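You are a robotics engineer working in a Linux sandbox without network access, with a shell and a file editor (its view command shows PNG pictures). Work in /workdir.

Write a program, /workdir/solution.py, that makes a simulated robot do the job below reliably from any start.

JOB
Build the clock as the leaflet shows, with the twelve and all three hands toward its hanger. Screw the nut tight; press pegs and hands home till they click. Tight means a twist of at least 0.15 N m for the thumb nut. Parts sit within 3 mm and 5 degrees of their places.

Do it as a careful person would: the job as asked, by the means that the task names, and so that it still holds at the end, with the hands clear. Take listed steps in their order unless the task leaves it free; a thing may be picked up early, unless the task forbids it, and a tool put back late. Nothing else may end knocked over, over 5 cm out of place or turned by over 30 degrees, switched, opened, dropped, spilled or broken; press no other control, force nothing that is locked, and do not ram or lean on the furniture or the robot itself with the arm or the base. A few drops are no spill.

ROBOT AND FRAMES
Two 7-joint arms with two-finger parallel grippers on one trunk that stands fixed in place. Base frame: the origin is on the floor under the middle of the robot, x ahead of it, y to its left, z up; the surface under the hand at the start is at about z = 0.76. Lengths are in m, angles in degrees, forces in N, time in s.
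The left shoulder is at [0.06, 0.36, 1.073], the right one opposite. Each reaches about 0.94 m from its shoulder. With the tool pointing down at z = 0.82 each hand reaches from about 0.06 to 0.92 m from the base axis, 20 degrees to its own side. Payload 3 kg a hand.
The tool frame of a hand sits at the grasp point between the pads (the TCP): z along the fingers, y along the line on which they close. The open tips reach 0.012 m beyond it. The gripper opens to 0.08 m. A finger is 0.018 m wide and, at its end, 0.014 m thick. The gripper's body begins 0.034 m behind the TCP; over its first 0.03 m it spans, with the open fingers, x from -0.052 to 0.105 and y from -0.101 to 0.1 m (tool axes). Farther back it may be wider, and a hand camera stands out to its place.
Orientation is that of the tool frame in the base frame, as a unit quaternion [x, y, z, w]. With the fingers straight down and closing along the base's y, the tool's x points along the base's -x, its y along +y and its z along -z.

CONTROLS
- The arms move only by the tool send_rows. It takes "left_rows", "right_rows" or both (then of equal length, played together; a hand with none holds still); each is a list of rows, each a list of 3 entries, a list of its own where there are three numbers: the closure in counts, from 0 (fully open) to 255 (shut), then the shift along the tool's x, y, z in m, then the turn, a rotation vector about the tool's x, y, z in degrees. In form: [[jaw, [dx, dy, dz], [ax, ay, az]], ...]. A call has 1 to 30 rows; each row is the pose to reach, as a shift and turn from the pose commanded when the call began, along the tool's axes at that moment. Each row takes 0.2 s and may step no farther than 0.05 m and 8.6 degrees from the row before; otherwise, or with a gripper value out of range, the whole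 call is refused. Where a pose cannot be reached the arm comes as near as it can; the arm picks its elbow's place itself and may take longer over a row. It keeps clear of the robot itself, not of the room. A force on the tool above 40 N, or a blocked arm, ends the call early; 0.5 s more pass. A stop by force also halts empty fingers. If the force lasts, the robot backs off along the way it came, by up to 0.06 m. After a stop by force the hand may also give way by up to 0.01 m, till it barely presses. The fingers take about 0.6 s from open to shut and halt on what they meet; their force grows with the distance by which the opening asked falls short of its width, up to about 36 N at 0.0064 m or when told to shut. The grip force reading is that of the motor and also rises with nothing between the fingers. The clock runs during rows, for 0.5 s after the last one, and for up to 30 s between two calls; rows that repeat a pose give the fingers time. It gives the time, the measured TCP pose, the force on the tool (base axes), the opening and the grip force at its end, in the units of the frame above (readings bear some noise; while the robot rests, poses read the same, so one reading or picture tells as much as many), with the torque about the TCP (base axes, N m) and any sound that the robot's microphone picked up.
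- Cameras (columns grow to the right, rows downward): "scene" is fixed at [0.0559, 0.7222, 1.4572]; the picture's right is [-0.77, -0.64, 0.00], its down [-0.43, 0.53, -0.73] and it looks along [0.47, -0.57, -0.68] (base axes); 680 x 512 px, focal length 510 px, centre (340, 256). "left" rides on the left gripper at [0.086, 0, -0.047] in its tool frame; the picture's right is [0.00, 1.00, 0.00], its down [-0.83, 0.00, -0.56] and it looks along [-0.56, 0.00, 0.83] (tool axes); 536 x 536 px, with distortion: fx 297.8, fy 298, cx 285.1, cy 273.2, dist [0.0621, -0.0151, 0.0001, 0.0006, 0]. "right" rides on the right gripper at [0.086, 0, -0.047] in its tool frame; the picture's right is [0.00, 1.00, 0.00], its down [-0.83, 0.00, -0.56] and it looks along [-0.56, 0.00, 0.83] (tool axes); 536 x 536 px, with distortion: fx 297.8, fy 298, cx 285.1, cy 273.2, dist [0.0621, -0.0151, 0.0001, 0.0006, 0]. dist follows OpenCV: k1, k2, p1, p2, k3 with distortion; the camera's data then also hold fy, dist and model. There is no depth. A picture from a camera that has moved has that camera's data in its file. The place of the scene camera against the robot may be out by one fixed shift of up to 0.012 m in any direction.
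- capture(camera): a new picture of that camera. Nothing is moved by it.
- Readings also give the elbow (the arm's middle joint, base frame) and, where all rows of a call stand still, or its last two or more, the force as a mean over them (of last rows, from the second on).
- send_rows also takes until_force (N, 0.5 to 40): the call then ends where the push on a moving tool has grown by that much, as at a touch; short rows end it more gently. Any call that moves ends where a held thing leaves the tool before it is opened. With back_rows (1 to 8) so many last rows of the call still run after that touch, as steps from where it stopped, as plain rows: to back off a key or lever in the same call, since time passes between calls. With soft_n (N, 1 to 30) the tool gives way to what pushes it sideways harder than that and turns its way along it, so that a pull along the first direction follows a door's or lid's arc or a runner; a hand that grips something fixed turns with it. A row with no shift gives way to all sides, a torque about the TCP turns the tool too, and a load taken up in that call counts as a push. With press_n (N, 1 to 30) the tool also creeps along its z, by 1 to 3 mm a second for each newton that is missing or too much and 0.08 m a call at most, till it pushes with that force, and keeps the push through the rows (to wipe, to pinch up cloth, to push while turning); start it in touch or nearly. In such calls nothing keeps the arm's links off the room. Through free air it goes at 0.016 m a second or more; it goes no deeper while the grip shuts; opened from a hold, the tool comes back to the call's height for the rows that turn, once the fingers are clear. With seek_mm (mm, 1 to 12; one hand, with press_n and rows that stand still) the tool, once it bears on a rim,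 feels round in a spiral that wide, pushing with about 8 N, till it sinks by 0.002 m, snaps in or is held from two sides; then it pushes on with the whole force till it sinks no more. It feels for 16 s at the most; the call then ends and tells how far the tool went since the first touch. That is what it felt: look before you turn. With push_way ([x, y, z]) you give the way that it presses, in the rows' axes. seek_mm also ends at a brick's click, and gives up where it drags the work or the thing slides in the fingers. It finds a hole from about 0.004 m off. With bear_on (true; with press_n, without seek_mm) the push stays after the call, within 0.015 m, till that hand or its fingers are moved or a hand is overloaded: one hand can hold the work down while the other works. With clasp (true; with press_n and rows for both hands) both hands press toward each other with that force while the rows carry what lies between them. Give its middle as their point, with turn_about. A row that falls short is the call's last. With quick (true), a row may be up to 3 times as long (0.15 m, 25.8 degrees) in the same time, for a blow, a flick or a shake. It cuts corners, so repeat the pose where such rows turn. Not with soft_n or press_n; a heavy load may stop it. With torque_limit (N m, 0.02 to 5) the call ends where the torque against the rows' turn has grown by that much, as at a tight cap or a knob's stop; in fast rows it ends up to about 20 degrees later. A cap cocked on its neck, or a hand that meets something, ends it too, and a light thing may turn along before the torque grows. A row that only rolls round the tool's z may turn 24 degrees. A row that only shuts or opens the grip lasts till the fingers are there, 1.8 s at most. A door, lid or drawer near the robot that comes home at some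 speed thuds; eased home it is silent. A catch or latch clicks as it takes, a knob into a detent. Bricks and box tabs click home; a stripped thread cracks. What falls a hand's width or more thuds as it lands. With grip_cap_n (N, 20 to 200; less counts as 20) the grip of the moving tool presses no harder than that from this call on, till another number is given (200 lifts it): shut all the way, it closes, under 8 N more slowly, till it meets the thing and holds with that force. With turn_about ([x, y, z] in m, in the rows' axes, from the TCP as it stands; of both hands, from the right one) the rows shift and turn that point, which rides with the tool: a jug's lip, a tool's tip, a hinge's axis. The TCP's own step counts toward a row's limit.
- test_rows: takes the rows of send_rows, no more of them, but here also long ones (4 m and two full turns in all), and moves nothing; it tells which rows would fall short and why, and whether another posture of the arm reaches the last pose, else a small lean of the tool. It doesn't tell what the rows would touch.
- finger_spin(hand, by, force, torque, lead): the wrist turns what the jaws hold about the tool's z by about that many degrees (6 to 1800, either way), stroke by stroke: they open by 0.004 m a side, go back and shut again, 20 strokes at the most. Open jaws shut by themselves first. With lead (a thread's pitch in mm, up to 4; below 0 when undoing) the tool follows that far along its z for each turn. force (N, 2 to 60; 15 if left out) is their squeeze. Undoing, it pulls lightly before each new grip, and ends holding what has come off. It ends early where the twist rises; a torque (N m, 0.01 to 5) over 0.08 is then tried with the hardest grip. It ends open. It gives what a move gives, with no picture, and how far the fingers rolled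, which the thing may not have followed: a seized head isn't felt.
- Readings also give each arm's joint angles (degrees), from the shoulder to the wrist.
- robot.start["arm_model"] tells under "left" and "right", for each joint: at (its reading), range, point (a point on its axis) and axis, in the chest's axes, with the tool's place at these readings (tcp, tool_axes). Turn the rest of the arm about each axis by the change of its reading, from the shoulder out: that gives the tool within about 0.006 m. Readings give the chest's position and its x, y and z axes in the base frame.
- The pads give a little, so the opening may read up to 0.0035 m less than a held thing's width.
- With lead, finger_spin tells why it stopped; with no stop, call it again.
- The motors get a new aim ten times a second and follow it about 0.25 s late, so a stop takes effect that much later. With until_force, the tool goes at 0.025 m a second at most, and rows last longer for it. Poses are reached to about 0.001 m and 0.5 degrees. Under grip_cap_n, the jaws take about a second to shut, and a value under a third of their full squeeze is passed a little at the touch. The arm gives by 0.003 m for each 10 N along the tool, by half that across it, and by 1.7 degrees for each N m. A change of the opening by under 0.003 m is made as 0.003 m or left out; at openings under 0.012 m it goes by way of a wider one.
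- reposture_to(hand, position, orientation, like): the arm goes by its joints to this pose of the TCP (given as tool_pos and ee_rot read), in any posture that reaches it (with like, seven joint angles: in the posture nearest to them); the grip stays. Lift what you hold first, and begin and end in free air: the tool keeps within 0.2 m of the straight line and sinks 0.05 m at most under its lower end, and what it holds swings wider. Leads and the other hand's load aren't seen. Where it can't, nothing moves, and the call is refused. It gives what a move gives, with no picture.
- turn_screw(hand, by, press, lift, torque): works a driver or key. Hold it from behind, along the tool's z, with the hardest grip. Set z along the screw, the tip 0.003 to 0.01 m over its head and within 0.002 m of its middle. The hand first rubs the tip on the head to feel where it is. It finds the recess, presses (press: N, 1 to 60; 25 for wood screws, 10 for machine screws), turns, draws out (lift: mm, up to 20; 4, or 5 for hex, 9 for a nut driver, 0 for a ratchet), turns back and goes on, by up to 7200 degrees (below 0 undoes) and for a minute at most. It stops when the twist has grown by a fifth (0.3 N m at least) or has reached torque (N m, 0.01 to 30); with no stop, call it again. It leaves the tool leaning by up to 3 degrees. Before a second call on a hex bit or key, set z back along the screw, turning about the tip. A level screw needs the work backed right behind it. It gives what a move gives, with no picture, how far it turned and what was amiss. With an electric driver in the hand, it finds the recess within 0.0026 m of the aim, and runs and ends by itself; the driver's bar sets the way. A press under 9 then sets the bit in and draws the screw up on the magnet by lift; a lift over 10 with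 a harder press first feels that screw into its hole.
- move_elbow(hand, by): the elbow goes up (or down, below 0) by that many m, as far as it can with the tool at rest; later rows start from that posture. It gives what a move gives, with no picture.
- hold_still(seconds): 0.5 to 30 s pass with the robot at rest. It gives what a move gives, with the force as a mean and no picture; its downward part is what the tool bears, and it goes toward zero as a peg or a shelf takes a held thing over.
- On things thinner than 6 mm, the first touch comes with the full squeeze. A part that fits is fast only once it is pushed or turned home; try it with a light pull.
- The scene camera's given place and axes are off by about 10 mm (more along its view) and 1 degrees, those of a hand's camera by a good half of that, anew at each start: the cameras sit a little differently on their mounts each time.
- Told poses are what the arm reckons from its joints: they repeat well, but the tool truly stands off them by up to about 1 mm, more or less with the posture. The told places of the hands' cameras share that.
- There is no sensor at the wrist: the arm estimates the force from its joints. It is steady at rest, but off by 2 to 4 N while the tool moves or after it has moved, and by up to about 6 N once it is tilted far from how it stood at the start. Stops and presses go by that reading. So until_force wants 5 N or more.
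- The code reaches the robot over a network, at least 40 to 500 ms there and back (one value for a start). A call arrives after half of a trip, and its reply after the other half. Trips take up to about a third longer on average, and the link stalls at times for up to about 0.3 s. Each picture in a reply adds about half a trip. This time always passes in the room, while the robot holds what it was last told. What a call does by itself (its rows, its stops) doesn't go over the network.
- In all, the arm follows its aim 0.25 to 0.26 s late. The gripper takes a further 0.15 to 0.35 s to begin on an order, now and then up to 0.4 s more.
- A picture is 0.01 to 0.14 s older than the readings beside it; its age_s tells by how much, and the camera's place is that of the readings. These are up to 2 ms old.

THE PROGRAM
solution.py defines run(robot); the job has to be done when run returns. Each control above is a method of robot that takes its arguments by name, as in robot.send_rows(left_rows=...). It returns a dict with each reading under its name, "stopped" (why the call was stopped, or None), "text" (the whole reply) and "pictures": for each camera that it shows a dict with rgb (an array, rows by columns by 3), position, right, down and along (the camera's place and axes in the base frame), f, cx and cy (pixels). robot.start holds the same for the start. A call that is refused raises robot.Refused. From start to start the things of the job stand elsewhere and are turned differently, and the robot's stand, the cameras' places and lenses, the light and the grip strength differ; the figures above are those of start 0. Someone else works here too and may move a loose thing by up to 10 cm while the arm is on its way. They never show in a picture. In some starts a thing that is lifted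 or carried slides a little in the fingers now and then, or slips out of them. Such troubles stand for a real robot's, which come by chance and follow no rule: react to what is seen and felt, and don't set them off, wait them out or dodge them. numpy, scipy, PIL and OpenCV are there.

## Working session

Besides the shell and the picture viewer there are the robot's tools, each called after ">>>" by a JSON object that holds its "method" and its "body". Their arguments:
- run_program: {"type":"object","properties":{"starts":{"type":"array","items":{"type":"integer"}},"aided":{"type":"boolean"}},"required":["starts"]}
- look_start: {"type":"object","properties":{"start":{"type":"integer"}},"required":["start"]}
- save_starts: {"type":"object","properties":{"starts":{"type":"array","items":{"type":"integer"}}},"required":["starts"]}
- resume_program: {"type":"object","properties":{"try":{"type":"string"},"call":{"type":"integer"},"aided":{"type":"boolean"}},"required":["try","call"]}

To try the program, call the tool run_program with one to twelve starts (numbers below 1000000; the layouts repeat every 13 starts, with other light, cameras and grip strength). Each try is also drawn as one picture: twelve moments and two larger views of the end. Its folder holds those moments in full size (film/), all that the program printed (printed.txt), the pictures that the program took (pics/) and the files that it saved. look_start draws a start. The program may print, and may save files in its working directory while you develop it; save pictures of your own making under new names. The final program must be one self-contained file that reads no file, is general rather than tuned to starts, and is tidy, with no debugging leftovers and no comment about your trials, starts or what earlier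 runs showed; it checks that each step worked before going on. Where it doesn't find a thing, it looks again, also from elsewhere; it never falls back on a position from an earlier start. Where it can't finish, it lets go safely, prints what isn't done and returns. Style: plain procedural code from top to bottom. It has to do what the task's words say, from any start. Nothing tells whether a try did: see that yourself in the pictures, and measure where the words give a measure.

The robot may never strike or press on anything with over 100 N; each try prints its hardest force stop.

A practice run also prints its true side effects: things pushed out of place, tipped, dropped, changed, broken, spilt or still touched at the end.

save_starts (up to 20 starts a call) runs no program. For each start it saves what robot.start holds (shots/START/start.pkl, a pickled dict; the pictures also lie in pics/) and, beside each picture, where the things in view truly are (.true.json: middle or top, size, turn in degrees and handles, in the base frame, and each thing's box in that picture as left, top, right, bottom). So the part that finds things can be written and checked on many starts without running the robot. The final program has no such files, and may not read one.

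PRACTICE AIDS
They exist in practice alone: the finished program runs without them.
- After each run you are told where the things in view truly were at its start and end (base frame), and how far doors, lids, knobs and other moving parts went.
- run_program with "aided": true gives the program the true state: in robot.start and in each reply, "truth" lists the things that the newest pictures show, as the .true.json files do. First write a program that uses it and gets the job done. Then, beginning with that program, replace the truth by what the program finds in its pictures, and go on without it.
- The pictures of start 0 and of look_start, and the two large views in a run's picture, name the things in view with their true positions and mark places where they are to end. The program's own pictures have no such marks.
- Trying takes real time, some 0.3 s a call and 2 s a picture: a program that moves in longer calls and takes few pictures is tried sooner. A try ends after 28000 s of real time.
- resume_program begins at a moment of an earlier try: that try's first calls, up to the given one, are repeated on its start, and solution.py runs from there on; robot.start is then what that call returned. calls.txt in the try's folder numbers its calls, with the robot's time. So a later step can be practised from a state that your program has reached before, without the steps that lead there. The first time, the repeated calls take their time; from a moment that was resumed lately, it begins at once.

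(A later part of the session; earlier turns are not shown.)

```bash
cd /workdir; cat dev/src/a_base.py dev/src/b_camera.py
```

```text
"""Build the wall clock of the leaflet with two arms and their hand cameras.

Lengths are in metres, angles in degrees and forces in newtons. A pose is a position ("at") and
a rotation matrix ("axes") in the base frame. The board frame has its origin on the work mat,
under the middle of the peg tray.
"""
import cv2
import numpy as np
from numpy.linalg import norm
from scipy import ndimage
from scipy.optimize import least_squares
from scipy.spatial.transform import Rotation

X, Y, Z = np.eye(3)
ARMS = ('right', 'left')
OTHER = {'left': 'right', 'right': 'left'}
SIDE = {'left': 1, 'right': -1}

FINGER_TIP = 0.012      # how far the tips reach beyond the TCP
FULL_OPENING = 0.08
TOUCH = 7               # force that ends a guarded move

robot_state = {}        # the robot, its newest readings and its arm model
arms = {}               # for each arm: commanded pose, jaw, camera calibration, load
board = {}              # the board frame and what is known of the clock
parts = []              # the loose parts as they were last seen


class Setback(Exception):
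    """A step went wrong in a way that another attempt may put right."""


# ---------------------------------------------------------------- geometry

def unit(vector):
    return vector / norm(vector)


def turn(axis, degrees):
    return cv2.Rodrigues(np.radians(degrees) * np.asarray(axis, float))[0]


def rotation_vector(axes):
    return Rotation.from_matrix(axes).as_rotvec(degrees=True)


def attitude(yaw, pitch=0, roll=0):
    """Tool axes. All zero: fingers down, camera toward the robot. Pitch lifts the camera."""
    return turn(Z, yaw) @ np.diag([-1., 1., -1.]) @ turn(Y, pitch) @ turn(X, roll)


def align(start, end):
    """The least rotation that takes one direction into another."""
    axis = np.cross(start, end)
    if norm(axis) < 1e-9:
        return np.eye(3) if start @ end > 0 else turn(X, 180)
    return turn(unit(axis), angle_between(start, end))


def angle_between(first, second):
    return np.degrees(np.arccos(np.clip(unit(first) @ unit(second), -1, 1)))


def heading(vector):
    return np.degrees(np.arctan2(vector[1], vector[0]))


def wrap(degrees, period=360):
    return (degrees + period / 2) % period - period / 2


def level(vector):
    return vector * [1, 1, 0]


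def at_height(point, height):
    """The point straight above or below, so high over the mat."""
    return np.array([point[0], point[1], board['at'][2] + height])


def from_board(x, y, z):
    return board['at'] + board['axes'] @ [x, y, z]


def to_board(points):
    return (points - board['at']) @ board['axes']


def grid_points(xs, ys, zs):
    return np.stack(np.meshgrid(xs, ys, zs), -1).reshape(-1, 3)


# ---------------------------------------------------------------- readings and kinematics

def call(control, **arguments):
    reply = getattr(robot_state['robot'], control)(**arguments)
    robot_state['readings'].update(reply)
    robot_state['clicks'] += any(word in line for line in reply['text'].splitlines()
                                 if line.startswith('heard') for word in ('snap', 'click'))
    return reply


def reading(arm, name):
    return np.array(robot_state['readings'][f'{arm}_{name}'])


def tool_pose(arm):
    return reading(arm, 'tool_pos'), Rotation.from_quat(reading(arm, 'ee_rot')).as_matrix()


def forward(arm, joints):
    """The tool pose for these joint angles, with a point on each joint's axis and that axis."""
    model = robot_state['model'][arm]
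    rotation, shift = robot_state['chest_axes'], robot_state['chest_at']
    points, axes = [], []
    for point, axis, rest, angle in zip(model['point'], model['axis'], model['at'], joints):
        points.append(rotation @ point + shift)
        axes.append(rotation @ axis)
        step = turn(axes[-1], angle - rest)
        rotation, shift = step @ rotation, step @ (shift - points[-1]) + points[-1]
    tool_axes = rotation @ np.transpose(model['tool_axes'])
    return rotation @ model['tcp'] + shift, tool_axes, np.array(points), np.array(axes)


def refine_joints(arm, joints, at, axes):
    """Joint angles near the given ones that reach the pose, the third joint held; or None."""
    joints = np.array(joints, float)
    free = [0, 1, 3, 4, 5, 6]
    for _ in range(25):
        tool_at, tool_axes, points, joint_axes = forward(arm, joints)
        error = np.r_[at - tool_at, 0.3 * cv2.Rodrigues(axes @ tool_axes.T)[0].ravel()]
        if np.abs(error).max() < 3e-4:
            return joints
        slopes = np.r_[np.cross(joint_axes, tool_at - points).T, 0.3 * joint_axes.T][:, free]
        step = np.degrees(np.linalg.solve(slopes.T @ slopes + 1e-4 * np.eye(6), slopes.T @ error))
        joints[free] += step * min(1, 20 / np.abs(step).max())
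    return None


def within_range(arm, joints, spare=4):
    low, high = np.transpose(robot_state['model'][arm]['range'])
    return joints is not None and bool(np.all((joints > low + spare) & (joints < high - spare)))


def solve_joints(arm, at, axes, swing=0):
    """The elbow-up posture for a pose, with the third joint at `swing`; None if out of reach."""
    shoulder = forward(arm, robot_state['model'][arm]['at'])[2][0]
    bearing = heading(at - shoulder)
    lean = rotation_vector(align(-Z, axes[:, 2]))
    upright = align(axes[:, 2], -Z) @ axes
    roll = -SIDE[arm] * (bearing - heading(-upright[:, 0]))
    joints = np.array([-SIDE[arm] * bearing, 20, 0, 130, 0, 30, wrap(roll + 45) - 45])
    easy = shoulder + 0.5 * unit(level(at - shoulder)) + (at[2] - shoulder[2]) * Z
    for share in np.linspace(0, 1, 3 + int(norm(lean) / 25)):
        joints[2] = swing * share
        joints = refine_joints(arm, joints, easy + share * (at - easy), turn(lean, share) @ upright)
        if joints is None:
            return None
    joints[6] = wrap(joints[6] + 45) - 45
    return joints if within_range(arm, joints) else None


# ---------------------------------------------------------------- short moves

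def jaw_count(opening):
    return int(round(255 * (1 - opening / FULL_OPENING)))


def adopt_pose(arm):
    """Take the measured pose for the commanded one, as after a stop or a press."""
    arms[arm]['at'], arms[arm]['axes'] = tool_pose(arm)


def move(arm, at, axes=None, opening=None, step=0.04, **limits):
    """Move the tool in a straight line. Returns the robot's reply."""
    state = arms[arm]
    if opening is not None:
        state['jaw'] = jaw_count(opening)
    if axes is not None:
        state['aim'] = axes
    shift = state['axes'].T @ (at - state['at'])
    spin = rotation_vector(state['axes'].T @ state['aim'])
    count = int(np.clip(np.ceil(max(norm(shift) / step, norm(spin) / 8)), 1, 30))
    rows = [[state['jaw'], (shift * k / count).tolist(), (spin * k / count).tolist()]
            for k in range(1, count + 1)]
    reply = call('send_rows', **{f'{arm}_rows': rows}, **limits)
    adopt_pose(arm)
    if not reply['stopped'] and norm(state['at'] - at) < 0.003:
        state['at'], state['axes'] = at, state['aim']
    return reply


def stand(arm, count=1, **limits):
    """Send rows that keep the pose, for the fingers or for a press."""
    rows = [[arms[arm]['jaw'], [0, 0, 0], [0, 0, 0]]] * count
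    reply = call('send_rows', **{f'{arm}_rows': rows}, **limits)
    if reply['stopped'] or 'press_n' in limits:
        adopt_pose(arm)
    return reply


def set_opening(arm, opening):
    """Open or shut the fingers. Returns the gap that they then have."""
    arms[arm]['jaw'] = jaw_count(opening)
    stand(arm)
    return float(reading(arm, 'finger_gap'))


def back_off(arm, distance):
    """Draw the tool back along its own axis."""
    return move(arm, arms[arm]['at'] - distance * arms[arm]['aim'][:, 2])


# ---------------------------------------------------------------- cameras

CAMERA_AT = np.array([0.086, 0, -0.047])


def told_axes(picture):
    left, _, right = np.linalg.svd(np.transpose([picture['right'], picture['down'], picture['along']]))
    return left @ right


def look(arm):
    """Take a picture with this arm's camera. Its told place also gives the settled tool pose."""
    state = arms[arm]
    picture = call('capture', camera=arm)['pictures'][arm]
    state['axes'] = told_axes(picture) @ state['mount'].T
    state['at'] = picture['position'] - state['axes'] @ CAMERA_AT - state['offset']
    view = {'arm': arm, 'at': state['at'], 'axes': state['axes'],
            'rgb': cv2.GaussianBlur(picture['rgb'].astype(np.float32), (0, 0), 0.7),
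            'focal': np.array([picture['f'], picture.get('fy', picture['f'])]),
            'centre': np.array([picture['cx'], picture['cy']]),
            'warp': np.array(picture.get('dist', np.zeros(5))),
            'gap': float(reading(arm, 'finger_gap'))}
    view['open'] = beside_fingers(view)
    return view


def camera_pose(view, calibration=None):
    """Where the camera was; the calibration is a shift and a turn from its told mount."""
    state = arms[view['arm']]
    calibration = state['calibration'] if calibration is None else calibration
    return (view['at'] + view['axes'] @ (CAMERA_AT + calibration[:3]),
            view['axes'] @ turn(calibration[3:], 1) @ state['mount'])


def project(view, points, calibration=None):
    eye, axes = camera_pose(view, calibration)
    local = (points - eye) @ axes
    depth = np.maximum(local[..., 2], 1e-3)
    x, y = np.clip(local[..., 0] / depth, -1.5, 1.5), np.clip(local[..., 1] / depth, -1.5, 1.5)
    k1, k2, p1, p2, k3 = view['warp']
    r2 = x * x + y * y
    radial = 1 + r2 * (k1 + r2 * (k2 + r2 * k3))
    bent = np.stack([x * radial + 2 * p1 * x * y + p2 * (r2 + 2 * x * x),
                     y * radial + p1 * (r2 + 2 * y * y) + 2 * p2 * x * y], -1)
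    return bent * view['focal'] + view['centre']


def beside_fingers(view):
    """A mask of the picture that is 0 where the gripper's own fingers are."""
    mask = np.ones(view['rgb'].shape[:2], np.uint8)
    inner = view['gap'] / 2
    pad = grid_points([-0.0095, 0.0095], [inner, inner + 0.016], [-0.014, 0.012])
    knuckle = np.r_[grid_points([-0.012, 0.012], [inner + 0.004, inner + 0.019], [-0.004]),
                    grid_points([-0.016, 0.016], [inner + 0.002, inner + 0.034], [-0.034, -0.06])]
    for side in (-1, 1):
        for piece in (pad, knuckle):
            corners = project(view, view['at'] + (piece * [1, side, 1]) @ view['axes'].T)
            cv2.fillConvexPoly(mask, cv2.convexHull(np.round(corners).astype(np.int32)), 0)
    return mask


def sample(view, points):
    """White-balanced colours at a grid of points, and whether each point is in sight."""
    pixels = project(view, points).astype(np.float32)
    colours = cv2.remap(view['rgb'], pixels, None, cv2.INTER_LINEAR, borderMode=cv2.BORDER_REPLICATE)
    seen = cv2.remap(view['open'], pixels, None, cv2.INTER_NEAREST) > 0
    return colours * arms[view['arm']]['balance'], seen


def plane_points(centre, axes, half, step):
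    """A grid in the plane of the first two axes: rows run along the first one."""
    rows, columns = (np.arange(-round(h / step), round(h / step) + 1) * step
                     for h in np.broadcast_to(half, 2))
    return centre + rows[:, None, None] * axes[:, 0] + columns[None, :, None] * axes[:, 1]


def tints(colours):
    """Log brightness, and how much redder than green and greener than blue."""
    red, green, blue = np.moveaxis(np.log(colours + 8), -1, 0)
    return green, red - green, green - blue


def ramp(values, low, high):
    return np.clip((values - low) / (high - low), 0, 1)


def disc(radius):
    size = 2 * int(round(radius)) + 1
    return cv2.getStructuringElement(cv2.MORPH_ELLIPSE, (size, size))


def colour_mask(colours, seen, colour, step):
    """How much each sample looks like a part of this colour, from 0 to 1."""
    light, redness, yellowness = tints(colours)
    if colour == 'gold':
        mask = ramp(yellowness - np.abs(redness), 0.1, 0.42)
    elif colour == 'red':
        mask = ramp(redness - 1.5 * np.abs(yellowness), 0.17, 0.5)
    elif colour == 'blue':
        mask = ramp(-yellowness, 0.25, 0.55)
    else:
        # Shadows are dark too, but they keep the mat's green.
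        size = 2 * int(0.017 / step) + 1
        shade = cv2.morphologyEx(light, cv2.MORPH_CLOSE, np.ones((size, size), np.uint8)) - light
        not_green = cv2.GaussianBlur(np.clip(redness - yellowness, -0.1, 0.15), (0, 0), 1)
        mask = (ramp(shade * (1 + 4 * not_green), 0.5, 1) * ramp(redness + yellowness, 0.4, 0.25))
    mask = (mask * seen).astype(np.float32)
    if colour != 'black':
        # A glint has no colour, but lies between coloured sides.
        bridged = cv2.morphologyEx(mask, cv2.MORPH_CLOSE, disc(0.0025 / step))
        mask = np.where(colours.max(-1) > 215, bridged, mask)
    return mask


def fill_holes(mask):
    solid = mask > 0.5
    return np.where(ndimage.binary_erosion(ndimage.binary_fill_holes(solid), iterations=2), 1, mask)


def blobs(mask, points, smallest, largest, step):
    """The middles of the round blobs in a mask whose diameter lies in this range."""
    count, labels, stats, _ = cv2.connectedComponentsWithStats(mask.astype(np.uint8))
    found = []
    for label in range(1, count):
        diameter = 2 * np.sqrt(stats[label, cv2.CC_STAT_AREA] / np.pi) * step
        span = stats[label, 2:4].max() * step
        if smallest < diameter < largest and span < 1.15 * diameter + step:
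            found.append(points[labels == label].mean(0))
    return found


def dark_spots(view, centre, axes, half, smallest, largest):
    """The holes that show in a light, flat face."""
    step = 0.0004
    points = plane_points(centre, axes, half, step)
    colours, seen = sample(view, points)
    light = colours[..., 0]
    size = 2 * int(0.008 / step) + 1
    face = cv2.morphologyEx(light, cv2.MORPH_CLOSE, np.ones((size, size), np.uint8))
    return blobs((light < 0.6 * face) | ~seen, points, smallest, largest, step)
```

```bash
cd /workdir; cat dev/src/c_shapes.py dev/src/d_room.py
```

```text
# ---------------------------------------------------------------- outlines of the parts

def lathe(*profile):
    """A convex body of revolution about z, from (radius, height) pairs in millimetres."""
    around = np.linspace(0, 2 * np.pi, 20, endpoint=False)
    return np.concatenate([np.c_[r * np.cos(around), r * np.sin(around), np.full(20, z)]
                           for r, z in profile]) / 1000


def blade(height, *profile):
    """A flat, convex strip along x, from (distance, half width) pairs in millimetres."""
    return np.array([[x, side * half, height + rise] for x, half in profile
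                     for side in (-1, 1) for rise in (0, 1)]) / 1000


# Each part's frame lies in the middle of its head or hub: z is up on the clock, x along a blade.
PEG_HEAD = lathe((7, -6), (7, 3), (4.5, 6))
PEG = [PEG_HEAD, lathe((3, -6), (3, -12), (2, -13))]
HUB = lathe((7.5, -4.5), (7.5, 4.5))
KINDS = {
    'rubber washer': {'colour': 'black', 'width': 0.026, 'height': 0.003,
                      'shape': [lathe((13, -1.5), (13, 1.5))]},
    'brass washer': {'colour': 'gold', 'width': 0.024, 'height': 0.002,
                     'shape': [lathe((12, -1), (12, 1))]},
    'nut': {'colour': 'gold', 'width': 0.027, 'height': 0.009,
            'shape': [lathe((13.5, -4.5), (13.5, 4.5))]},
    'red peg': {'colour': 'red', 'width': 0.014, 'height': 0.012, 'shape': PEG},
    'gold peg': {'colour': 'gold', 'width': 0.014, 'height': 0.012, 'shape': PEG},
    'hour hand': {'colour': 'black', 'width': 0.015, 'height': 0.009,
                  'shape': [HUB, blade(-4.5, (0, 2), (30, 1.8)),
                            blade(-4.5, (26, 1.5), (36, 5.5), (50, 0))]},
    'minute hand': {'colour': 'black', 'width': 0.015, 'height': 0.009,
                    'shape': [HUB, blade(-4.5, (0, 2), (50, 1.6)),
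                              blade(-4.5, (45, 1.5), (58, 4), (80, 0))]},
    'second hand': {'colour': 'red', 'width': 0.013, 'height': 0.010,
                    'shape': [lathe((6.5, -5), (6.5, 3), (3, 5)), blade(-5, (0, 2), (70, 1.3), (84, 0))]},
    'dial': {'colour': 'blue', 'width': 0.042, 'height': 0.010,
             'shape': [lathe((21, -5), (21, 5)), lathe((95, -13), (95, -5))]},
}
POINTERS = ('hour hand', 'minute hand', 'second hand')
STEM_WIDTH, PEG_LENGTH = 0.006, 0.019
# How high over the mat the middle of each part sits on the shaft.
SEATS = {'rubber washer': 0.0275, 'dial': 0.042, 'brass washer': 0.048, 'nut': 0.053,
         'hour hand': 0.063, 'minute hand': 0.073, 'second hand': 0.083}


def reach_of(shape):
    return max(norm(piece, axis=1).max() for piece in shape)


def make_patch(view, centre, colour, half, step):
    """The colour mask round a point, as a small pinhole camera aimed at that point sees it."""
    eye, camera_axes = camera_pose(view)
    distance = norm(centre - eye)
    along = (centre - eye) / distance
    right = unit(np.cross(camera_axes[:, 1], along))
    down = np.cross(along, right)
    points = plane_points(centre, np.c_[down, right], half, step)
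    colours, seen = sample(view, points)
    mask = fill_holes(colour_mask(colours, seen, colour, step))
    seen &= ~hidden(eye, points, centre, colour)
    grain = max(distance / view['focal'][0], 0.0005)
    return {'eye': eye, 'axes': np.c_[right, down, along], 'scale': distance / step, 'step': step,
            'mask': mask * seen, 'seen': seen,
            'blur': max(0.7, 0.8 * grain / step), 'weight': 0.5 * np.sqrt(step * 0.0005) / grain}


def silhouette(patch, shape, at, axes):
    """The mask that a shape in this pose would give."""
    size, fine = len(patch['mask']), 3
    canvas = np.zeros((size * fine, size * fine), np.uint8)
    for piece in shape:
        local = (piece @ axes.T + at - patch['eye']) @ patch['axes']
        pixels = local[:, :2] / local[:, 2:] * patch['scale'] * fine + (size * fine - 1) / 2
        cv2.fillConvexPoly(canvas, cv2.convexHull(np.round(16 * pixels).astype(np.int32)), 255, shift=4)
    drawn = cv2.resize(canvas, (size, size), interpolation=cv2.INTER_AREA).astype(np.float32) / 255
    return cv2.GaussianBlur(drawn, (0, 0), patch['blur']) * patch['seen']


def mismatch(patches, shape, at, axes):
    return np.concatenate([(silhouette(patch, shape, at, axes) - patch['mask']).ravel() * patch['weight']
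                           for patch in patches])


def overlap(patches, shape, at, axes):
    """How well the masks agree with a pose close to its outline, from 0 to 1."""
    both = either = 1e-9
    for patch in patches:
        drawn = silhouette(patch, shape, at, axes)
        near = cv2.dilate((drawn > 0.2).astype(np.uint8), disc(0.003 / patch['step']))
        both += np.minimum(drawn, patch['mask']).sum() * patch['weight']
        either += (np.maximum(drawn, patch['mask']) * near).sum() * patch['weight']
    return both / either if either > 1 else 0


def fit_pose(patches, shape, at, axes, slack, frame=np.eye(3), rounds=8):
    """Move a shape till it matches the patches. Returns its pose and what is left unexplained.

    `slack` tells how far it may be from the given pose: three shifts and three turns along the
    axes of `frame`. Where it is 0 the pose is held.
    """
    slack = np.array(slack, float)
    free = np.flatnonzero(slack)
    probes = np.repeat([patches[0]['step'], np.degrees(patches[0]['step'] / reach_of(shape))], 3)

    def pose(change):
        return at + frame @ change[:3], turn(frame @ change[3:], 1) @ axes

    def residuals(change):
        return np.r_[mismatch(patches, shape, *pose(change)), change[free] / slack[free]]

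    change = np.zeros(6)
    left = residuals(change)
    for _ in range(rounds):
        slopes = np.array([residuals(change + probe / 2) - residuals(change - probe / 2)
                           for probe in np.diag(probes)[free]])
        step = np.zeros(6)
        step[free] = -np.linalg.solve(slopes @ slopes.T, slopes @ left) * probes[free]
        share, tried = min(((k, residuals(change + k * step)) for k in (0.5, 1, 2.5)),
                           key=lambda option: option[1] @ option[1])
        if tried @ tried > left @ left - 0.02:
            break
        change, left = change + share * step, tried
    return (*pose(change), float(left @ left))


# ---------------------------------------------------------------- what stands in the way

# Heights over the mat, and outlines in the board frame as (x, y, half length, half width, radius).
TABLE_TOP, TRAY_TOP, POST_TOP, CASE_RIM, DIAL_FACE = -0.009, 0.010, 0.009, 0.029, 0.037
HANGER_TOP, MOVEMENT_TOP, DIAL_HUB_TOP, THREAD_TOP, SHAFT_TOP = 0.026, 0.026, 0.047, 0.059, 0.083
TABLE_EDGE, MAT_EDGE = -0.228, -0.21
TABLE = (TABLE_EDGE + 1, 0, 1, 2, 0)
MAT = (MAT_EDGE + 0.165, 0.225, 0.165, 0.42, 0)
TRAY = (0, 0, 0.0625, 0.085, 0)
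POSTS = ((0.015, -0.145), (-0.045, -0.145))
WALL = (0, -1.49, 2, 1, 0)
SHELF = (0.77, 0, 0.5, 2, 0)        # the back of the table, where tall things stand
DIAL_RADIUS, HOLE_RING = 0.095, 0.072
TRAY_HOLES = grid_points([-0.044, 0, 0.044], [-0.066, -0.022, 0.022, 0.066], [0])
DIAL_HOLES = np.array([turn(Z, -30 * hour) @ X * HOLE_RING for hour in range(12)])


def post(point, radius, top, margin):
    """An upright cylinder round a point, as a solid: outline, top and the room to leave it."""
    return (*to_board(point)[:2], 0, 0, radius, top, margin)


def height_of(point):
    return to_board(point)[..., 2]


def supports():
    """The solids on which a part can lie."""
    solids = [(*TABLE, TABLE_TOP, 0.0008), (*MAT, 0, 0.0008), (*TRAY, TRAY_TOP, 0.0012)]
    if 'face' in board:
        solids.append(post(board['face'], DIAL_RADIUS, DIAL_FACE, 0.0008))
    for part in parts:
        if part['kind'] == 'dial':
            solids.append(post(part['at'], DIAL_RADIUS, height_of(part['at']) - 0.005, 0.0012))
    return solids


def part_solids(part, with_body=True):
    kind, at, axes = KINDS[part['kind']], part['at'], part['axes']
    upright = abs(axes[2, 2]) > 0.8
    solids = []
    if with_body:
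        radius = kind['width'] / 2 + (0 if upright else 0.0015)
        top = height_of(at) + (kind['height'] if upright else kind['width']) / 2
        solids.append(post(at, radius, top, 0.001))
        if 'peg' in part['kind']:
            stem = at - 0.0105 * axes[:, 2]
            solids.append(post(stem, 0.004, height_of(stem) + 0.003, 0.001))
    if part['kind'] in POINTERS:
        for distance in np.arange(0.012, reach_of(kind['shape']), 0.007):
            spot = at + axes @ [distance, 0, 0.0005 - kind['height'] / 2]
            solids.append(post(spot, 0.004, height_of(spot) + (0.0005 if upright else 0.004), 0.0008))
    return solids


def obstacles(target=None):
    """All solids on the board but for the body of the part that is to be gripped."""
    shaft = board['shaft']
    solids = supports() + [(*spot, 0, 0, 0.006, POST_TOP + 0.008, 0.001) for spot in POSTS]
    solids += [post(shaft, 0.092, CASE_RIM, 0.003), post(shaft, 0.012, SHAFT_TOP, 0.005)]
    x, y, _ = to_board(shaft)
    for dx, dy in ((0.1, 0), (-0.1, 0), (0, 0.1), (0, -0.1)):       # the chocks round the case
        solids.append((x + dx, y + dy, 0.007 if dx else 0.03, 0.007 if dy else 0.03, 0, HANGER_TOP, 0.003))
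    solids.append(post(shaft + 0.113 * board['hanger'], 0.019, HANGER_TOP, 0.002))
    if 'face' in board:
        solids.append(post(shaft, 0.021, THREAD_TOP, 0.002))
        solids += [post(hole_at(hour), 0.007, DIAL_FACE + 0.012, 0.0015) for hour in board['pegs']]
    for part in parts:
        solids += part_solids(part, part is not target)
    return np.array(solids)


def hole_at(hour):
    return board['face'] + turn(Z, board['twelve']) @ DIAL_HOLES[hour % 12]


def outline_distance(local, solids):
    """For each point of the board frame and each solid, the level distance from its outline."""
    solids = np.asarray(solids)
    beyond = np.abs(local[..., None, :2] - solids[:, :2]) - solids[:, 2:4]
    return norm(np.maximum(beyond, 0), axis=-1) + np.minimum(beyond.max(-1), 0) - solids[:, 4]


def clearances(points, solids):
    """For each solid, the room that is left between it and the nearest of the points."""
    local = to_board(points)
    gaps = np.maximum(outline_distance(local, solids), local[:, 2:] - solids[:, 5])
    return gaps.min(0) - solids[:, 6]


def room_to_furniture(points, radii=0):
    """The least distance from the wall, the back of the table and the leaflet's sloping stand."""
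    local = to_board(points)
    x, y, z = local.T
    wall, shelf = outline_distance(local, [WALL, SHELF]).T
    leaflet = np.max([0.085 - y, 0.81 * (0.15 - x) + 0.58 * (z - TABLE_TOP), z - 0.27], axis=0)
    return np.min(np.min([wall - 0.02, np.maximum(shelf, z - 0.3), leaflet], axis=0) - radii)


def ground_height(point):
    solids = np.array(supports())
    under = outline_distance(to_board(point), solids) < 0
    return solids[under, 5].max(initial=TABLE_TOP)


def rays_to_height(eye, points, height):
    """Where the lines of sight through these points come down to a height over the mat."""
    drop = np.maximum(height_of(eye) - height_of(points), 1e-6)
    return eye + (points - eye) * ((height_of(eye) - height) / drop)[..., None]


def hidden(eye, points, centre, colour):
    """Which lines of sight tell nothing about a part at `centre`."""
    screens = [post(board['shaft'], 0.093, CASE_RIM, 0)] + supports()[2:]
    blocked = np.zeros(points.shape[:-1], bool)
    for solid in screens:
        if solid[5] > height_of(centre) and outline_distance(to_board(centre), [solid])[0] > -0.003:
            on_top = to_board(rays_to_height(eye, points, solid[5]))
            blocked |= outline_distance(on_top, [solid])[..., 0] < 0
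    if colour == 'black':
        blocked |= to_board(rays_to_height(eye, points, TABLE_TOP))[..., 0] < TABLE_EDGE - 0.004
    return blocked


def gripper_points(opening):
    """Points all over the gripper, in the tool frame."""
    inner = opening / 2
    finger = np.r_[grid_points(np.linspace(-0.009, 0.009, 5), inner + np.linspace(0, 0.014, 4), [0.012]),
                   grid_points([-0.009, 0, 0.009], [inner, inner + 0.015], [0.004, -0.004]),
                   grid_points([-0.011, 0, 0.011], [inner + 0.012, inner + 0.022], [-0.016]),
                   grid_points([-0.012, 0, 0.012], [inner + 0.03], [-0.028])]
    return np.r_[finger, finger * [1, -1, 1],
                 grid_points(np.linspace(-0.032, 0.032, 5), np.linspace(-0.101, 0.101, 13), [-0.034]),
                 grid_points([-0.032, 0.032], [-0.101, 0.101], [-0.09]),
                 grid_points([-0.052], np.linspace(-0.04, 0.04, 5), [-0.06, -0.095]),
                 grid_points([0.07, 0.088, 0.105], [-0.016, 0, 0.016], [-0.03])]


def carried_points(arm):
    """Points on the gripper as it stands and on its load, in the tool frame."""
    points = gripper_points(max(float(reading(arm, 'finger_gap')), 0.02))
    load = arms[arm]['load']
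    if load:
        outline = np.concatenate(KINDS[load['kind']]['shape'])
        points = np.r_[points, outline @ load['axes'].T + load['at']]
    return points


def arm_balls(arm, joints):
    """Middles and radii of balls that fill the arm from the shoulder to the fingers."""
    at, axes, points, _ = forward(arm, joints)
    flange = at - 0.2 * axes[:, 2]
    links = np.r_[np.linspace(points[0], points[2], 4), np.linspace(points[3], points[4], 6), [flange]]
    hand = np.array([[0, 0, -0.13], [0, -0.065, -0.07], [0, 0, -0.07], [0, 0.065, -0.07],
                     [0.086, 0, -0.047], [0, 0, -0.01]])
    return (np.r_[links, hand @ axes.T + at],
            np.r_[[0.08] * 6, [0.07] * 5, 0.055, 0.045, 0.05, 0.045, 0.025, 0.03])


def room_for_links(arm, joints):
    middles, radii = arm_balls(arm, joints)
    return room_to_furniture(middles[:12], radii[:12]) if 'at' in board else 1


def room_between(arm, joints, other_joints):
    (mine, my_radii), (its, its_radii) = arm_balls(arm, joints), arm_balls(OTHER[arm], other_joints)
    return np.min(norm(mine[:, None] - its, axis=2) - my_radii[:, None] - its_radii)


# ---------------------------------------------------------------- long moves

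def posture_for(arm, at, axes, swings=(0, -25, 25)):
    """A posture for the pose that keeps the arm's links off the furniture, or None."""
    for swing in swings:
        joints = solve_joints(arm, at, axes, swing)
        if joints is not None and room_for_links(arm, joints) > 0:
            return joints
    return None


def joint_path(stops):
    path = [stops[0]]
    for start, end in zip(stops, stops[1:]):
        path += list(np.linspace(start, end, 3 + int(np.abs(end - start).max() / 5))[1:])
    return path


def keeps_room(rooms, wanted):
    """Whether a path has the wanted room all along, or about as much as its ends have."""
    return min(rooms) > min(wanted, rooms[0] - 0.002, rooms[-1] - 0.002)


def clear_of_things(arm, path):
    points = carried_points(arm)
    solids = obstacles() if 'at' in board else None
    rooms = []
    for joints in path:
        at, axes, _, _ = forward(arm, joints)
        placed = points @ axes.T + at
        if solids is None:
            rooms.append(placed[:, 2].min() - 0.95)
        else:
            rooms.append(min(clearances(placed, solids).min(), room_to_furniture(placed),
                             room_for_links(arm, joints)))
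    return keeps_room(rooms, 0.018)


def clear_of_arm(arm, path, other_joints, wanted=0.03):
    rooms = [room_between(arm, joints, other_joints) for joints in path]
    return min(rooms) > min(wanted, rooms[0] - 0.002)


def routes(arm, goal):
    """Lists of postures that lead to the goal clear of all things, the shortest first."""
    start = reading(arm, 'joint angles')

    def raised(joints, rise):
        at, axes, _, _ = forward(arm, joints)
        inward = -0.4 * rise * unit(level(at - forward(arm, joints)[2][0])) * (joints[3] < 100)
        return refine_joints(arm, joints, at + rise * Z + inward, axes)

    options = [[]]
    for rise in (0.05, 0.12, 0.25):
        above_start, above_goal = raised(start, rise), raised(goal, rise)
        options += [[above_goal], [above_start], [above_start, above_goal]]
    for stops in options:
        if all(within_range(arm, stop, 1) for stop in stops):
            path = joint_path([start, *stops, goal])
            if clear_of_things(arm, path):
                yield [*stops, goal], path


def check_load(arm, reply):
    """Raise a setback if the part has left the fingers."""
    load = arms[arm]['load']
    if load and ('left the tool' in (reply['stopped'] or '')
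                 or reading(arm, 'finger_gap') < min(load['width'] - 0.0035, 0.7 * load['width'])):
        arms[arm]['load'] = None
        raise Setback(f'the {load["kind"]} slipped out of the fingers')


def follow(arm, stops):
    for joints in stops:
        at, axes, _, _ = forward(arm, joints)
        try:
            reply = call('reposture_to', hand=arm, position=at.tolist(), like=joints.tolist(),
                         orientation=Rotation.from_matrix(axes).as_quat().tolist())
        except robot_state['robot'].Refused as refusal:
            raise Setback(f'the {arm} arm cannot go there: {refusal}') from None
        adopt_pose(arm)
        arms[arm]['aim'] = arms[arm]['axes']
        check_load(arm, reply)
        if reply['stopped']:
            raise Setback(f'the {arm} arm was stopped: {reply["stopped"]}')


def rest_postures(arm):
    spots = ([0.42, 0.36, 1.06], [0.42, 0.44, 1.2], [0.38, 0.46, 1.42])
    return [solve_joints(arm, spot * np.array([1, SIDE[arm], 1]), attitude(0)) for spot in spots]


def step_aside(arm, goal):
    """Move an arm to a resting posture, if there is a way past the other one."""
    for stops, path in routes(arm, goal):
        if clear_of_arm(arm, path, reading(OTHER[arm], 'joint angles')):
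            follow(arm, stops)
            return True
    return False


def travel(arm, joints, axes, company=False):
    """Go through free air to a posture. The other arm makes room, unless its company is wanted."""
    other = OTHER[arm]
    for stops, path in routes(arm, joints):
        if clear_of_arm(arm, path, reading(other, 'joint angles'), 0.01 if company else 0.03) or any(
                clear_of_arm(arm, path, rest) and step_aside(other, rest)
                for rest in ([] if company else rest_postures(other))):
            follow(arm, stops)
            arms[arm]['aim'] = axes
            return
    raise Setback(f'there is no free way for the {arm} arm')


def carry(arm, at, **limits):
    """A straight move that must end with the load still in the fingers."""
    reply = move(arm, at, **limits)
    check_load(arm, reply)
    return reply
```

```bash
cd /workdir; cat dev/src/e_find.py
```

```text
# ---------------------------------------------------------------- finding the board

def view_pose(target, distance, yaw, pitch):
    """The tool pose from which the hand camera looks at a point."""
    axes = attitude(yaw, pitch)
    return target - axes @ (distance * np.array([-0.56, 0, 0.83]) + CAMERA_AT), axes


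def look_from(arm, poses):
    """Take a picture from the first of these poses that is free and in reach; None if none is."""
    points = carried_points(arm)
    for at, axes in poses:
        placed = points @ axes.T + at
        if 'at' in board and min(clearances(placed, obstacles()).min(), room_to_furniture(placed)) < 0.008:
            continue
        joints = posture_for(arm, at, axes)
        if joints is not None:
            travel(arm, joints, axes)
            return look(arm)
    return None


def balance_white(view, points):
    """Scale the camera's colours so that the mat, seen at these points, is grey."""
    state = arms[view['arm']]
    colours, seen = sample(view, points)
    middle = np.median(colours[seen], axis=0)
    state['balance'] = (state['balance'] * middle[1] / middle).astype(np.float32)


def spot_board(view):
    """Make out the peg tray and the case in an overhead picture. Returns whether both show."""
    step, mat_height = 0.002, 0.769
    points = plane_points(np.array([0.55, 0, mat_height + TRAY_TOP]), np.eye(3), (0.35, 0.55), step)
    balance_white(view, points[100:250, 100:400])
    colours, seen = sample(view, points)
    light, redness, yellowness = tints(colours)
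    usual = np.median(light[100:250, 100:400][seen[100:250, 100:400]])
    wood = seen & (redness > 0.1) & (yellowness > 0.1) & (light > usual - 0.4)
    wood = cv2.morphologyEx(ndimage.binary_fill_holes(wood).astype(np.uint8), cv2.MORPH_OPEN, disc(7))
    brown = (seen & (redness > 0.1) & (light < usual - 0.15)).astype(np.float32)
    ring = disc(0.088 / step).astype(np.float32)
    roundness = cv2.filter2D(brown + np.float32(0.3) * ~seen, -1, ring / ring.sum(),
                             borderType=cv2.BORDER_CONSTANT)
    for outline in cv2.findContours(wood, cv2.RETR_EXTERNAL, cv2.CHAIN_APPROX_NONE)[0]:
        corners = points[outline[:, 0, 1], outline[:, 0, 0], :2].astype(np.float32)
        centre, sides, slant = cv2.minAreaRect(corners)
        if np.abs(np.sort(sides) - [2 * TRAY[2], 2 * TRAY[3]]).max() < 0.015 and roundness.max() > 0.5:
            case = points[np.unravel_index(roundness.argmax(), roundness.shape)]
            axes = turn(Z, wrap(slant + (90 if sides[0] > sides[1] else 0), 180))
            board.update(at=np.array([*centre, mat_height]), axes=axes, hanger=axes[:, 0])
            board['shaft'] = at_height(rays_to_height(camera_pose(view)[0], case, CASE_RIM / 2), 0)
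            return True
    return False


def find_board():
    for arm in ARMS:
        set_opening(arm, FULL_OPENING)
    for x, y in ((0.52, -0.06), (0.58, -0.15), (0.46, -0.1), (0.52, 0.04), (0.5, -0.3)):
        view = look_from('right', [(np.array([x, y, 1.11]), attitude(0, 30))])
        if view and spot_board(view):
            return
    raise Setback('the peg tray and the case are not in sight')


def fit_holes(views, pattern, at, yaw, slack, tolerance, calibration=None):
    """Fit a level pattern of holes to the dark spots in the views.

    `slack` tells how far x, y, z and yaw may change. With a calibration, that of the camera is
    fitted too. Returns position, yaw, calibration and the number of spots that agree.
    """
    start = np.r_[at, yaw, [] if calibration is None else calibration]
    slack = np.r_[slack, [] if calibration is None else [0.02] * 3 + [2] * 3]
    half = np.abs(pattern[:, :2]).max(0) + tolerance + 0.008

    def holes(values):
        return pattern @ turn(Z, values[3]).T + values[:3]

    pixels = []
    for view in views:
        spots = np.reshape(dark_spots(view, at, turn(Z, yaw), half, 0.0048, 0.0085), (-1, 3))
        apart = norm(spots[:, None] - holes(start), axis=2)
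        near = apart.min(1) < tolerance
        pixels.append((view, project(view, spots[near]), apart.argmin(1)[near]))

    def residuals(values):
        trial = None if calibration is None else values[4:]
        return np.concatenate([(project(view, holes(values)[which], trial) - seen).ravel() * 2
                               for view, seen, which in pixels] + [(values - start) / slack])

    fit = least_squares(residuals, start, loss='soft_l1', x_scale=slack)
    misses = norm(fit.fun[:-len(start)].reshape(-1, 2), axis=1) / 2
    return fit.x[:3], fit.x[3], fit.x[4:], int(np.sum(misses < 2))


def calibrate(arm):
    """Find how the camera sits on the hand, from the tray's holes seen from several sides.

    The first arm fixes the board frame; the other one's readings are shifted to agree with it.
    """
    state, views, offsets = arms[arm], [], []
    inward = -SIDE[arm]
    set_opening(arm, FULL_OPENING)
    for yaw, pitch, distance in ((0, 25, 0.22), (-35, 10, 0.16), (10, -5, 0.15), (45, 32, 0.17),
                                 (80, 0, 0.15), (115, 22, 0.17)):
        view = look_from(arm, [view_pose(from_board(0, 0, TRAY_TOP), distance, inward * (yaw + extra), lean)
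                               for extra in (0, 20, -20) for lean in (pitch, pitch / 2, 0)])
        if view:
            views.append(view)
            offsets.append(view['at'] - tool_pose(arm)[0])
    if len(views) < 4:
        raise Setback(f'the {arm} arm cannot look at the tray from enough sides')
    balance_white(views[0], plane_points(from_board(-0.11, 0, 0), board['axes'], (0.035, 0.1), 0.002))
    at, yaw = from_board(0, 0, TRAY_TOP), heading(board['axes'][:, 0])
    for tolerance in (0.021, 0.008, 0.002):
        at, yaw, state['calibration'], count = fit_holes(
            views, TRAY_HOLES, at, yaw, [0.03, 0.03, 0.03, 10], tolerance, state['calibration'])
    if count < 4 * len(views):
        raise Setback(f'the {arm} camera does not make out the holes of the tray')
    if arm == ARMS[0]:
        board.update(at=at - np.mean(offsets, axis=0) - TRAY_TOP * Z, axes=turn(Z, yaw))
    state['offset'] = state['offset'] + at - from_board(0, 0, TRAY_TOP)


# ---------------------------------------------------------------- finding the clock

THREAD = [lathe((4, 26), (4, 59)), lathe((1.7, 69), (1.7, 78))]
NUT_STACK = [lathe((12, 47), (12, 49)), lathe((13.5, 48.5), (13.5, 57.5)), lathe((1.7, 69), (1.7, 78))]
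WHITE_STEP = [lathe((3.2, 58), (3.2, 69))]


def shaft_shape():
    """What shows of gold round the shaft at this stage, from the mat's level up."""
    if 'nut' in board['fitted']:
        return NUT_STACK
    if 'brass washer' in board['fitted']:
        return [lathe((12, 47), (12, 49)), lathe((4, 49), (4, 59)), THREAD[1]]
    if 'dial' in board['fitted']:
        return [lathe((4, 47), (4, 59)), THREAD[1]]
    return [lathe((4, 29), (4, 59)), THREAD[1]] if 'rubber washer' in board['fitted'] else THREAD


def screen_off(patch, shape, at, axes):
    """Leave out of a patch what this shape may cover."""
    covered = (silhouette(patch, shape, at, axes) > 0.1).astype(np.uint8)
    patch['seen'] = patch['seen'] & (cv2.dilate(covered, disc(0.0008 / patch['step'])) == 0)
    patch['mask'] = patch['mask'] * patch['seen']


def locate_shaft(views, search=0.0):
    """Measure where the shaft stands. Returns whether the pictures bear it out."""
    shape, guess = shaft_shape(), board['shaft']
    patches = []
    for view in views:
        patch = make_patch(view, guess + 0.055 * Z, 'gold', 0.034 + search, 0.0004 + search / 40)
        load = arms[view['arm']]['load']
        if load:
            screen_off(patch, KINDS[load['kind']]['shape'], view['at'] + view['axes'] @ load['at'],
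                       view['axes'] @ load['axes'])
        for name, seat in SEATS.items():
            if name in POINTERS and name in board['fitted']:
                screen_off(patch, KINDS[name]['shape'], guess + seat * Z, turn(Z, heading(board['hanger'])))
        if 'nut' in board['fitted']:
            screen_off(patch, WHITE_STEP, guess, np.eye(3))
        patches.append(patch)
    span = np.linspace(-1, 1, 9) * max(search, 0.004)
    start = min(guess + grid_points(span, span, [0]),
                key=lambda at: np.sum(mismatch(patches, shape, at, np.eye(3)) ** 2))
    at, axes, _ = fit_pose(patches, shape, at_height(start, 0), np.eye(3), [0.01, 0.01, 0.0003, 0, 0, 0])
    found = overlap(patches, shape, at, axes) > 0.45
    if found:
        if 'face' in board:
            board['face'] = board['face'] + level(at - guess)
        board['shaft'] = at
    return found


def locate_hanger(view):
    """Find the way from the shaft to the brass hanger. Returns whether it shows."""
    bearings = np.radians(np.arange(0, 360, 0.25))
    ways = np.c_[np.cos(bearings), np.sin(bearings), 0 * bearings]
    radii = np.linspace(0.097, 0.126, 30)
    colours, seen = sample(view, at_height(board['shaft'], HANGER_TOP) + ways[:, None] * radii[:, None])
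    gold = colour_mask(colours, seen, 'gold', 0.001).mean(1)
    share = ndimage.uniform_filter1d(gold, 52, mode='wrap')
    near = ways @ ways[share.argmax()] > np.cos(np.radians(8.5))
    if share.max() < 0.5 or seen[near].mean() < 0.98:
        return False
    board['hanger'] = unit(gold[near] @ ways[near])
    return True


def twelve_heading(view, face):
    """The heading of the blue flower, which stands at the twelve; None if it is out of sight."""
    points = plane_points(face, np.eye(3), 0.06, 0.001)
    colours, seen = sample(view, points)
    blue = (colour_mask(colours, seen, 'blue', 0.001) > 0.5) & (norm(points - face, axis=2) < 0.058)
    return heading(points[blue].mean(0) - face) if blue.sum() > 80 else None


def measure_dial(views, face):
    """The middle of the dial's face and the heading of its twelve, from a rough place; or None."""
    headings = [way for way in (twelve_heading(view, face) for view in views) if way is not None]
    if not headings:
        return None
    twelve = headings[0]
    for tolerance in (0.016, 0.003):
        face, twelve, _, count = fit_holes(views, DIAL_HOLES, face, twelve, [0.02, 0.02, 0.005, 20], tolerance)
    return (face, twelve) if count >= 6 else None


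def spot_dial(views):
    """The dial as a loose part, found by its blue rim; or None."""
    step = 0.002
    points = plane_points(from_board(0, 0.25, 0.008), board['axes'], (0.35, 0.7), step)
    rim = disc(0.096 / step) - np.pad(disc(0.086 / step), 5)
    sightings = []
    for view in views:
        blue = colour_mask(*sample(view, points), 'blue', step)
        share = cv2.filter2D(blue, -1, rim / np.float32(rim.sum()), borderType=cv2.BORDER_CONSTANT)
        sightings.append((share.max(), points[np.unravel_index(share.argmax(), share.shape)], view))
    share, face, view = max(sightings, key=lambda sighting: sighting[0])
    found = measure_dial([view] + [other for other in views if other is not view], face) if share > 0.15 else None
    return found and {'kind': 'dial', 'at': found[0] + 0.005 * Z, 'axes': turn(Z, found[1])}


# ---------------------------------------------------------------- finding loose parts

def come_to_ground(eye, point):
    """The place on this line of sight that lies just over the tray, the mat or the like."""
    for top in sorted({solid[5] for solid in supports()}, reverse=True):
        spot = rays_to_height(eye, point, top + 0.005)
        if ground_height(spot) >= top:
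            break
    return spot


def sightings_in(view, colour, centre, half):
    """Places where a patch of this colour is thick enough for a head or a hub, with its size."""
    step = 0.001
    points = plane_points(at_height(centre, 0.005), board['axes'], half, step)
    mask = fill_holes(colour_mask(*sample(view, points), colour, step)) > 0.5
    depth = cv2.distanceTransform(mask.astype(np.uint8), cv2.DIST_L2, 5) * step
    peaks = (depth > 0.0036) & (depth < 0.022) & (depth >= cv2.dilate(depth, disc(6)) - 0.0003)
    labels, count = ndimage.label(peaks, np.ones((3, 3)))
    eye = camera_pose(view)[0]
    middles = np.round(ndimage.center_of_mass(peaks, labels, range(1, count + 1))).astype(int)
    return [(depth[row, column], come_to_ground(eye, points[row, column])) for row, column in middles]


def could_be_loose(spot):
    """Whether a part might lie here, and not a piece of the clock, the leaflet or the floor."""
    x, y, _ = to_board(spot)
    from_shaft = level(spot - board['shaft'])
    on_hanger = 0.08 < from_shaft @ board['hanger'] < 0.148 and norm(np.cross(from_shaft, board['hanger'])) < 0.02
    on_leaflet = x > 0.2 and y > 0.1
    seated = any(norm(level(spot - hole_at(hour))) < 0.011 for hour in board['pegs'])
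    return (x > TABLE_EDGE - 0.003 and y > -0.46 and norm(from_shaft) > 0.022
            and not (on_hanger or on_leaflet or seated))


def resting_poses(name, spot):
    """The ways in which such a part can lie at a place, as (shape, position, axes)."""
    kind, ground = KINDS[name], ground_height(spot)
    shape = kind['shape']
    flat, side = (at_height(spot, ground + kind[size] / 2) for size in ('height', 'width'))
    if 'washer' in name:
        on_post = min(norm(to_board(spot)[:2] - centre) for centre in POSTS) < 0.008
        return [(shape, flat + on_post * POST_TOP * Z, np.eye(3))]
    if name == 'nut':
        return [(shape, flat, np.eye(3))] + [(shape, side, turn(Z, yaw) @ turn(Y, 90)) for yaw in range(0, 180, 30)]
    if 'peg' in name:
        poses = [(shape, side, turn(Z, yaw) @ turn(Y, 90)) for yaw in range(0, 360, 20)]
        return poses + [([PEG_HEAD], flat, np.eye(3)) if ground > 0.005 else (shape, flat, turn(X, 180))]
    dip = np.degrees(kind['width'] / 2 / reach_of(shape))
    rolls = ((flat, np.eye(3)), (flat, turn(Y, 1.1 * dip) @ turn(X, 180)),
             (side, turn(Y, dip) @ turn(X, 90)), (side, turn(Y, dip) @ turn(X, -90)))
    return [(shape, at, turn(Z, yaw) @ roll) for yaw in range(0, 360, 5) for at, roll in rolls]


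def near_a_step(spot):
    tops = {ground_height(spot + shift) for shift in grid_points([-0.014, 0, 0.014], [-0.014, 0, 0.014], [0])}
    return len(tops) > 1


def identify(views, colour, spot):
    """The part of this colour that best explains what the views show at a place; or None."""
    def in_sight(view):
        return sample(view, plane_points(spot, np.eye(3), 0.006, 0.003))[1].mean() > 0.7

    views = sorted(filter(in_sight, views), key=lambda view: norm(camera_pose(view)[0] - spot))[:3]
    if not views:
        return None
    uneven = near_a_step(spot)
    guesses = []
    for name, kind in KINDS.items():
        if kind['colour'] != colour or name in board['fitted']:
            continue
        half = 0.094 if name in POINTERS else 0.028
        patches = [make_patch(view, spot, colour, half, 0.001) for view in views]
        blank = sum(np.sum((patch['mask'] * patch['weight']) ** 2) for patch in patches)
        poses = sorted(resting_poses(name, spot), key=lambda pose: np.sum(mismatch(patches, *pose) ** 2))
        tried = []
        for shape, at, axes in poses:
            if len(tried) < 5 and all(norm(rotation_vector(axes @ other.T)) > 25 for other in tried):
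                tried.append(axes)
                slack = [0.01, 0.01, 0.004 if uneven else 0.001, 1, 1, 30]
                at, axes, left = fit_pose(patches, shape, at, axes, slack, rounds=5)
                guesses.append((blank - left, name, shape, at, tried[-1], axes))
    if not guesses:
        return None
    _, name, shape, at, rest, axes = max(guesses, key=lambda guess: guess[0])
    step = 0.0005 if norm(camera_pose(views[0])[0] - spot) < 0.2 else 0.0008
    patches = [make_patch(view, at, colour, reach_of(shape) + 0.008, step) for view in views]
    axes = axes @ align(rest[2], axes[2])
    at, axes, left = fit_pose(patches, shape, at, axes, [0.01, 0.01, 0.003 if uneven else 0.001, 0, 0, 30])
    tilted = fit_pose(patches, shape, at, axes, [0.01, 0.01, 0.003, 12, 12, 30])
    if left - tilted[2] > (0.15 if uneven else 0.4) * left and norm(rotation_vector(tilted[1] @ axes.T)) > 6:
        at, axes, _ = tilted
    quality = overlap(patches, shape, at, axes)
    return {'kind': name, 'at': at, 'axes': axes, 'quality': quality} if quality > 0.5 else None


def covered_by_part(spot, found):
    solids = [solid for part in found for solid in part_solids(part)]
    return bool(solids) and outline_distance(to_board(spot), solids).min() < 0.004


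def find_parts(views, colours, centre, half):
    """All loose parts of these colours that the views show in a stretch of the table."""
    found = []
    for colour in colours:
        sightings = [each for view in views for each in sightings_in(view, colour, centre, half)]
        tried, same_colour = [], []
        for _, spot in sorted(sightings, key=lambda sighting: -sighting[0]):
            fresh = all(norm(spot - other) > 0.006 for other in tried) and not covered_by_part(spot, same_colour)
            if fresh and could_be_loose(spot):
                tried.append(spot)
                part = identify(views, colour, spot)
                if part and could_be_loose(part['at']) and not covered_by_part(part['at'], same_colour):
                    same_colour.append(part)
        found += same_colour
    return found


def survey(closely=False):
    """Look over the whole work place and list the loose parts anew. Returns the views."""
    if closely:
        stations = [(x, y, 0.24) for y in np.arange(-0.3, 0.7, 0.16) for x in (-0.14, 0.1)]
    else:
        stations = [(-0.04, y, 0.33) for y in (-0.2, -0.02, 0.17, 0.33, 0.52)]
    views = []
    for x, y, distance in stations:
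        arm = 'right' if y < 0.2 else 'left'
        if reading(arm, 'finger_gap') < FULL_OPENING - 0.005:
            set_opening(arm, FULL_OPENING)
        views.append(look_from(arm, [view_pose(from_board(x + (30 - pitch) * 0.002, y, 0), distance, yaw, pitch)
                                     for yaw in (0, -40, 40) for pitch in (30, 20, 10, 0)]))
    views = [view for view in views if view]
    parts.clear()
    if 'dial' not in board['fitted']:
        parts.extend(filter(None, [spot_dial(views)]))
    parts.extend(find_parts(views, ('gold', 'red', 'black'), from_board(0.03, 0.17, 0), (0.28, 0.64)))
    return views
```

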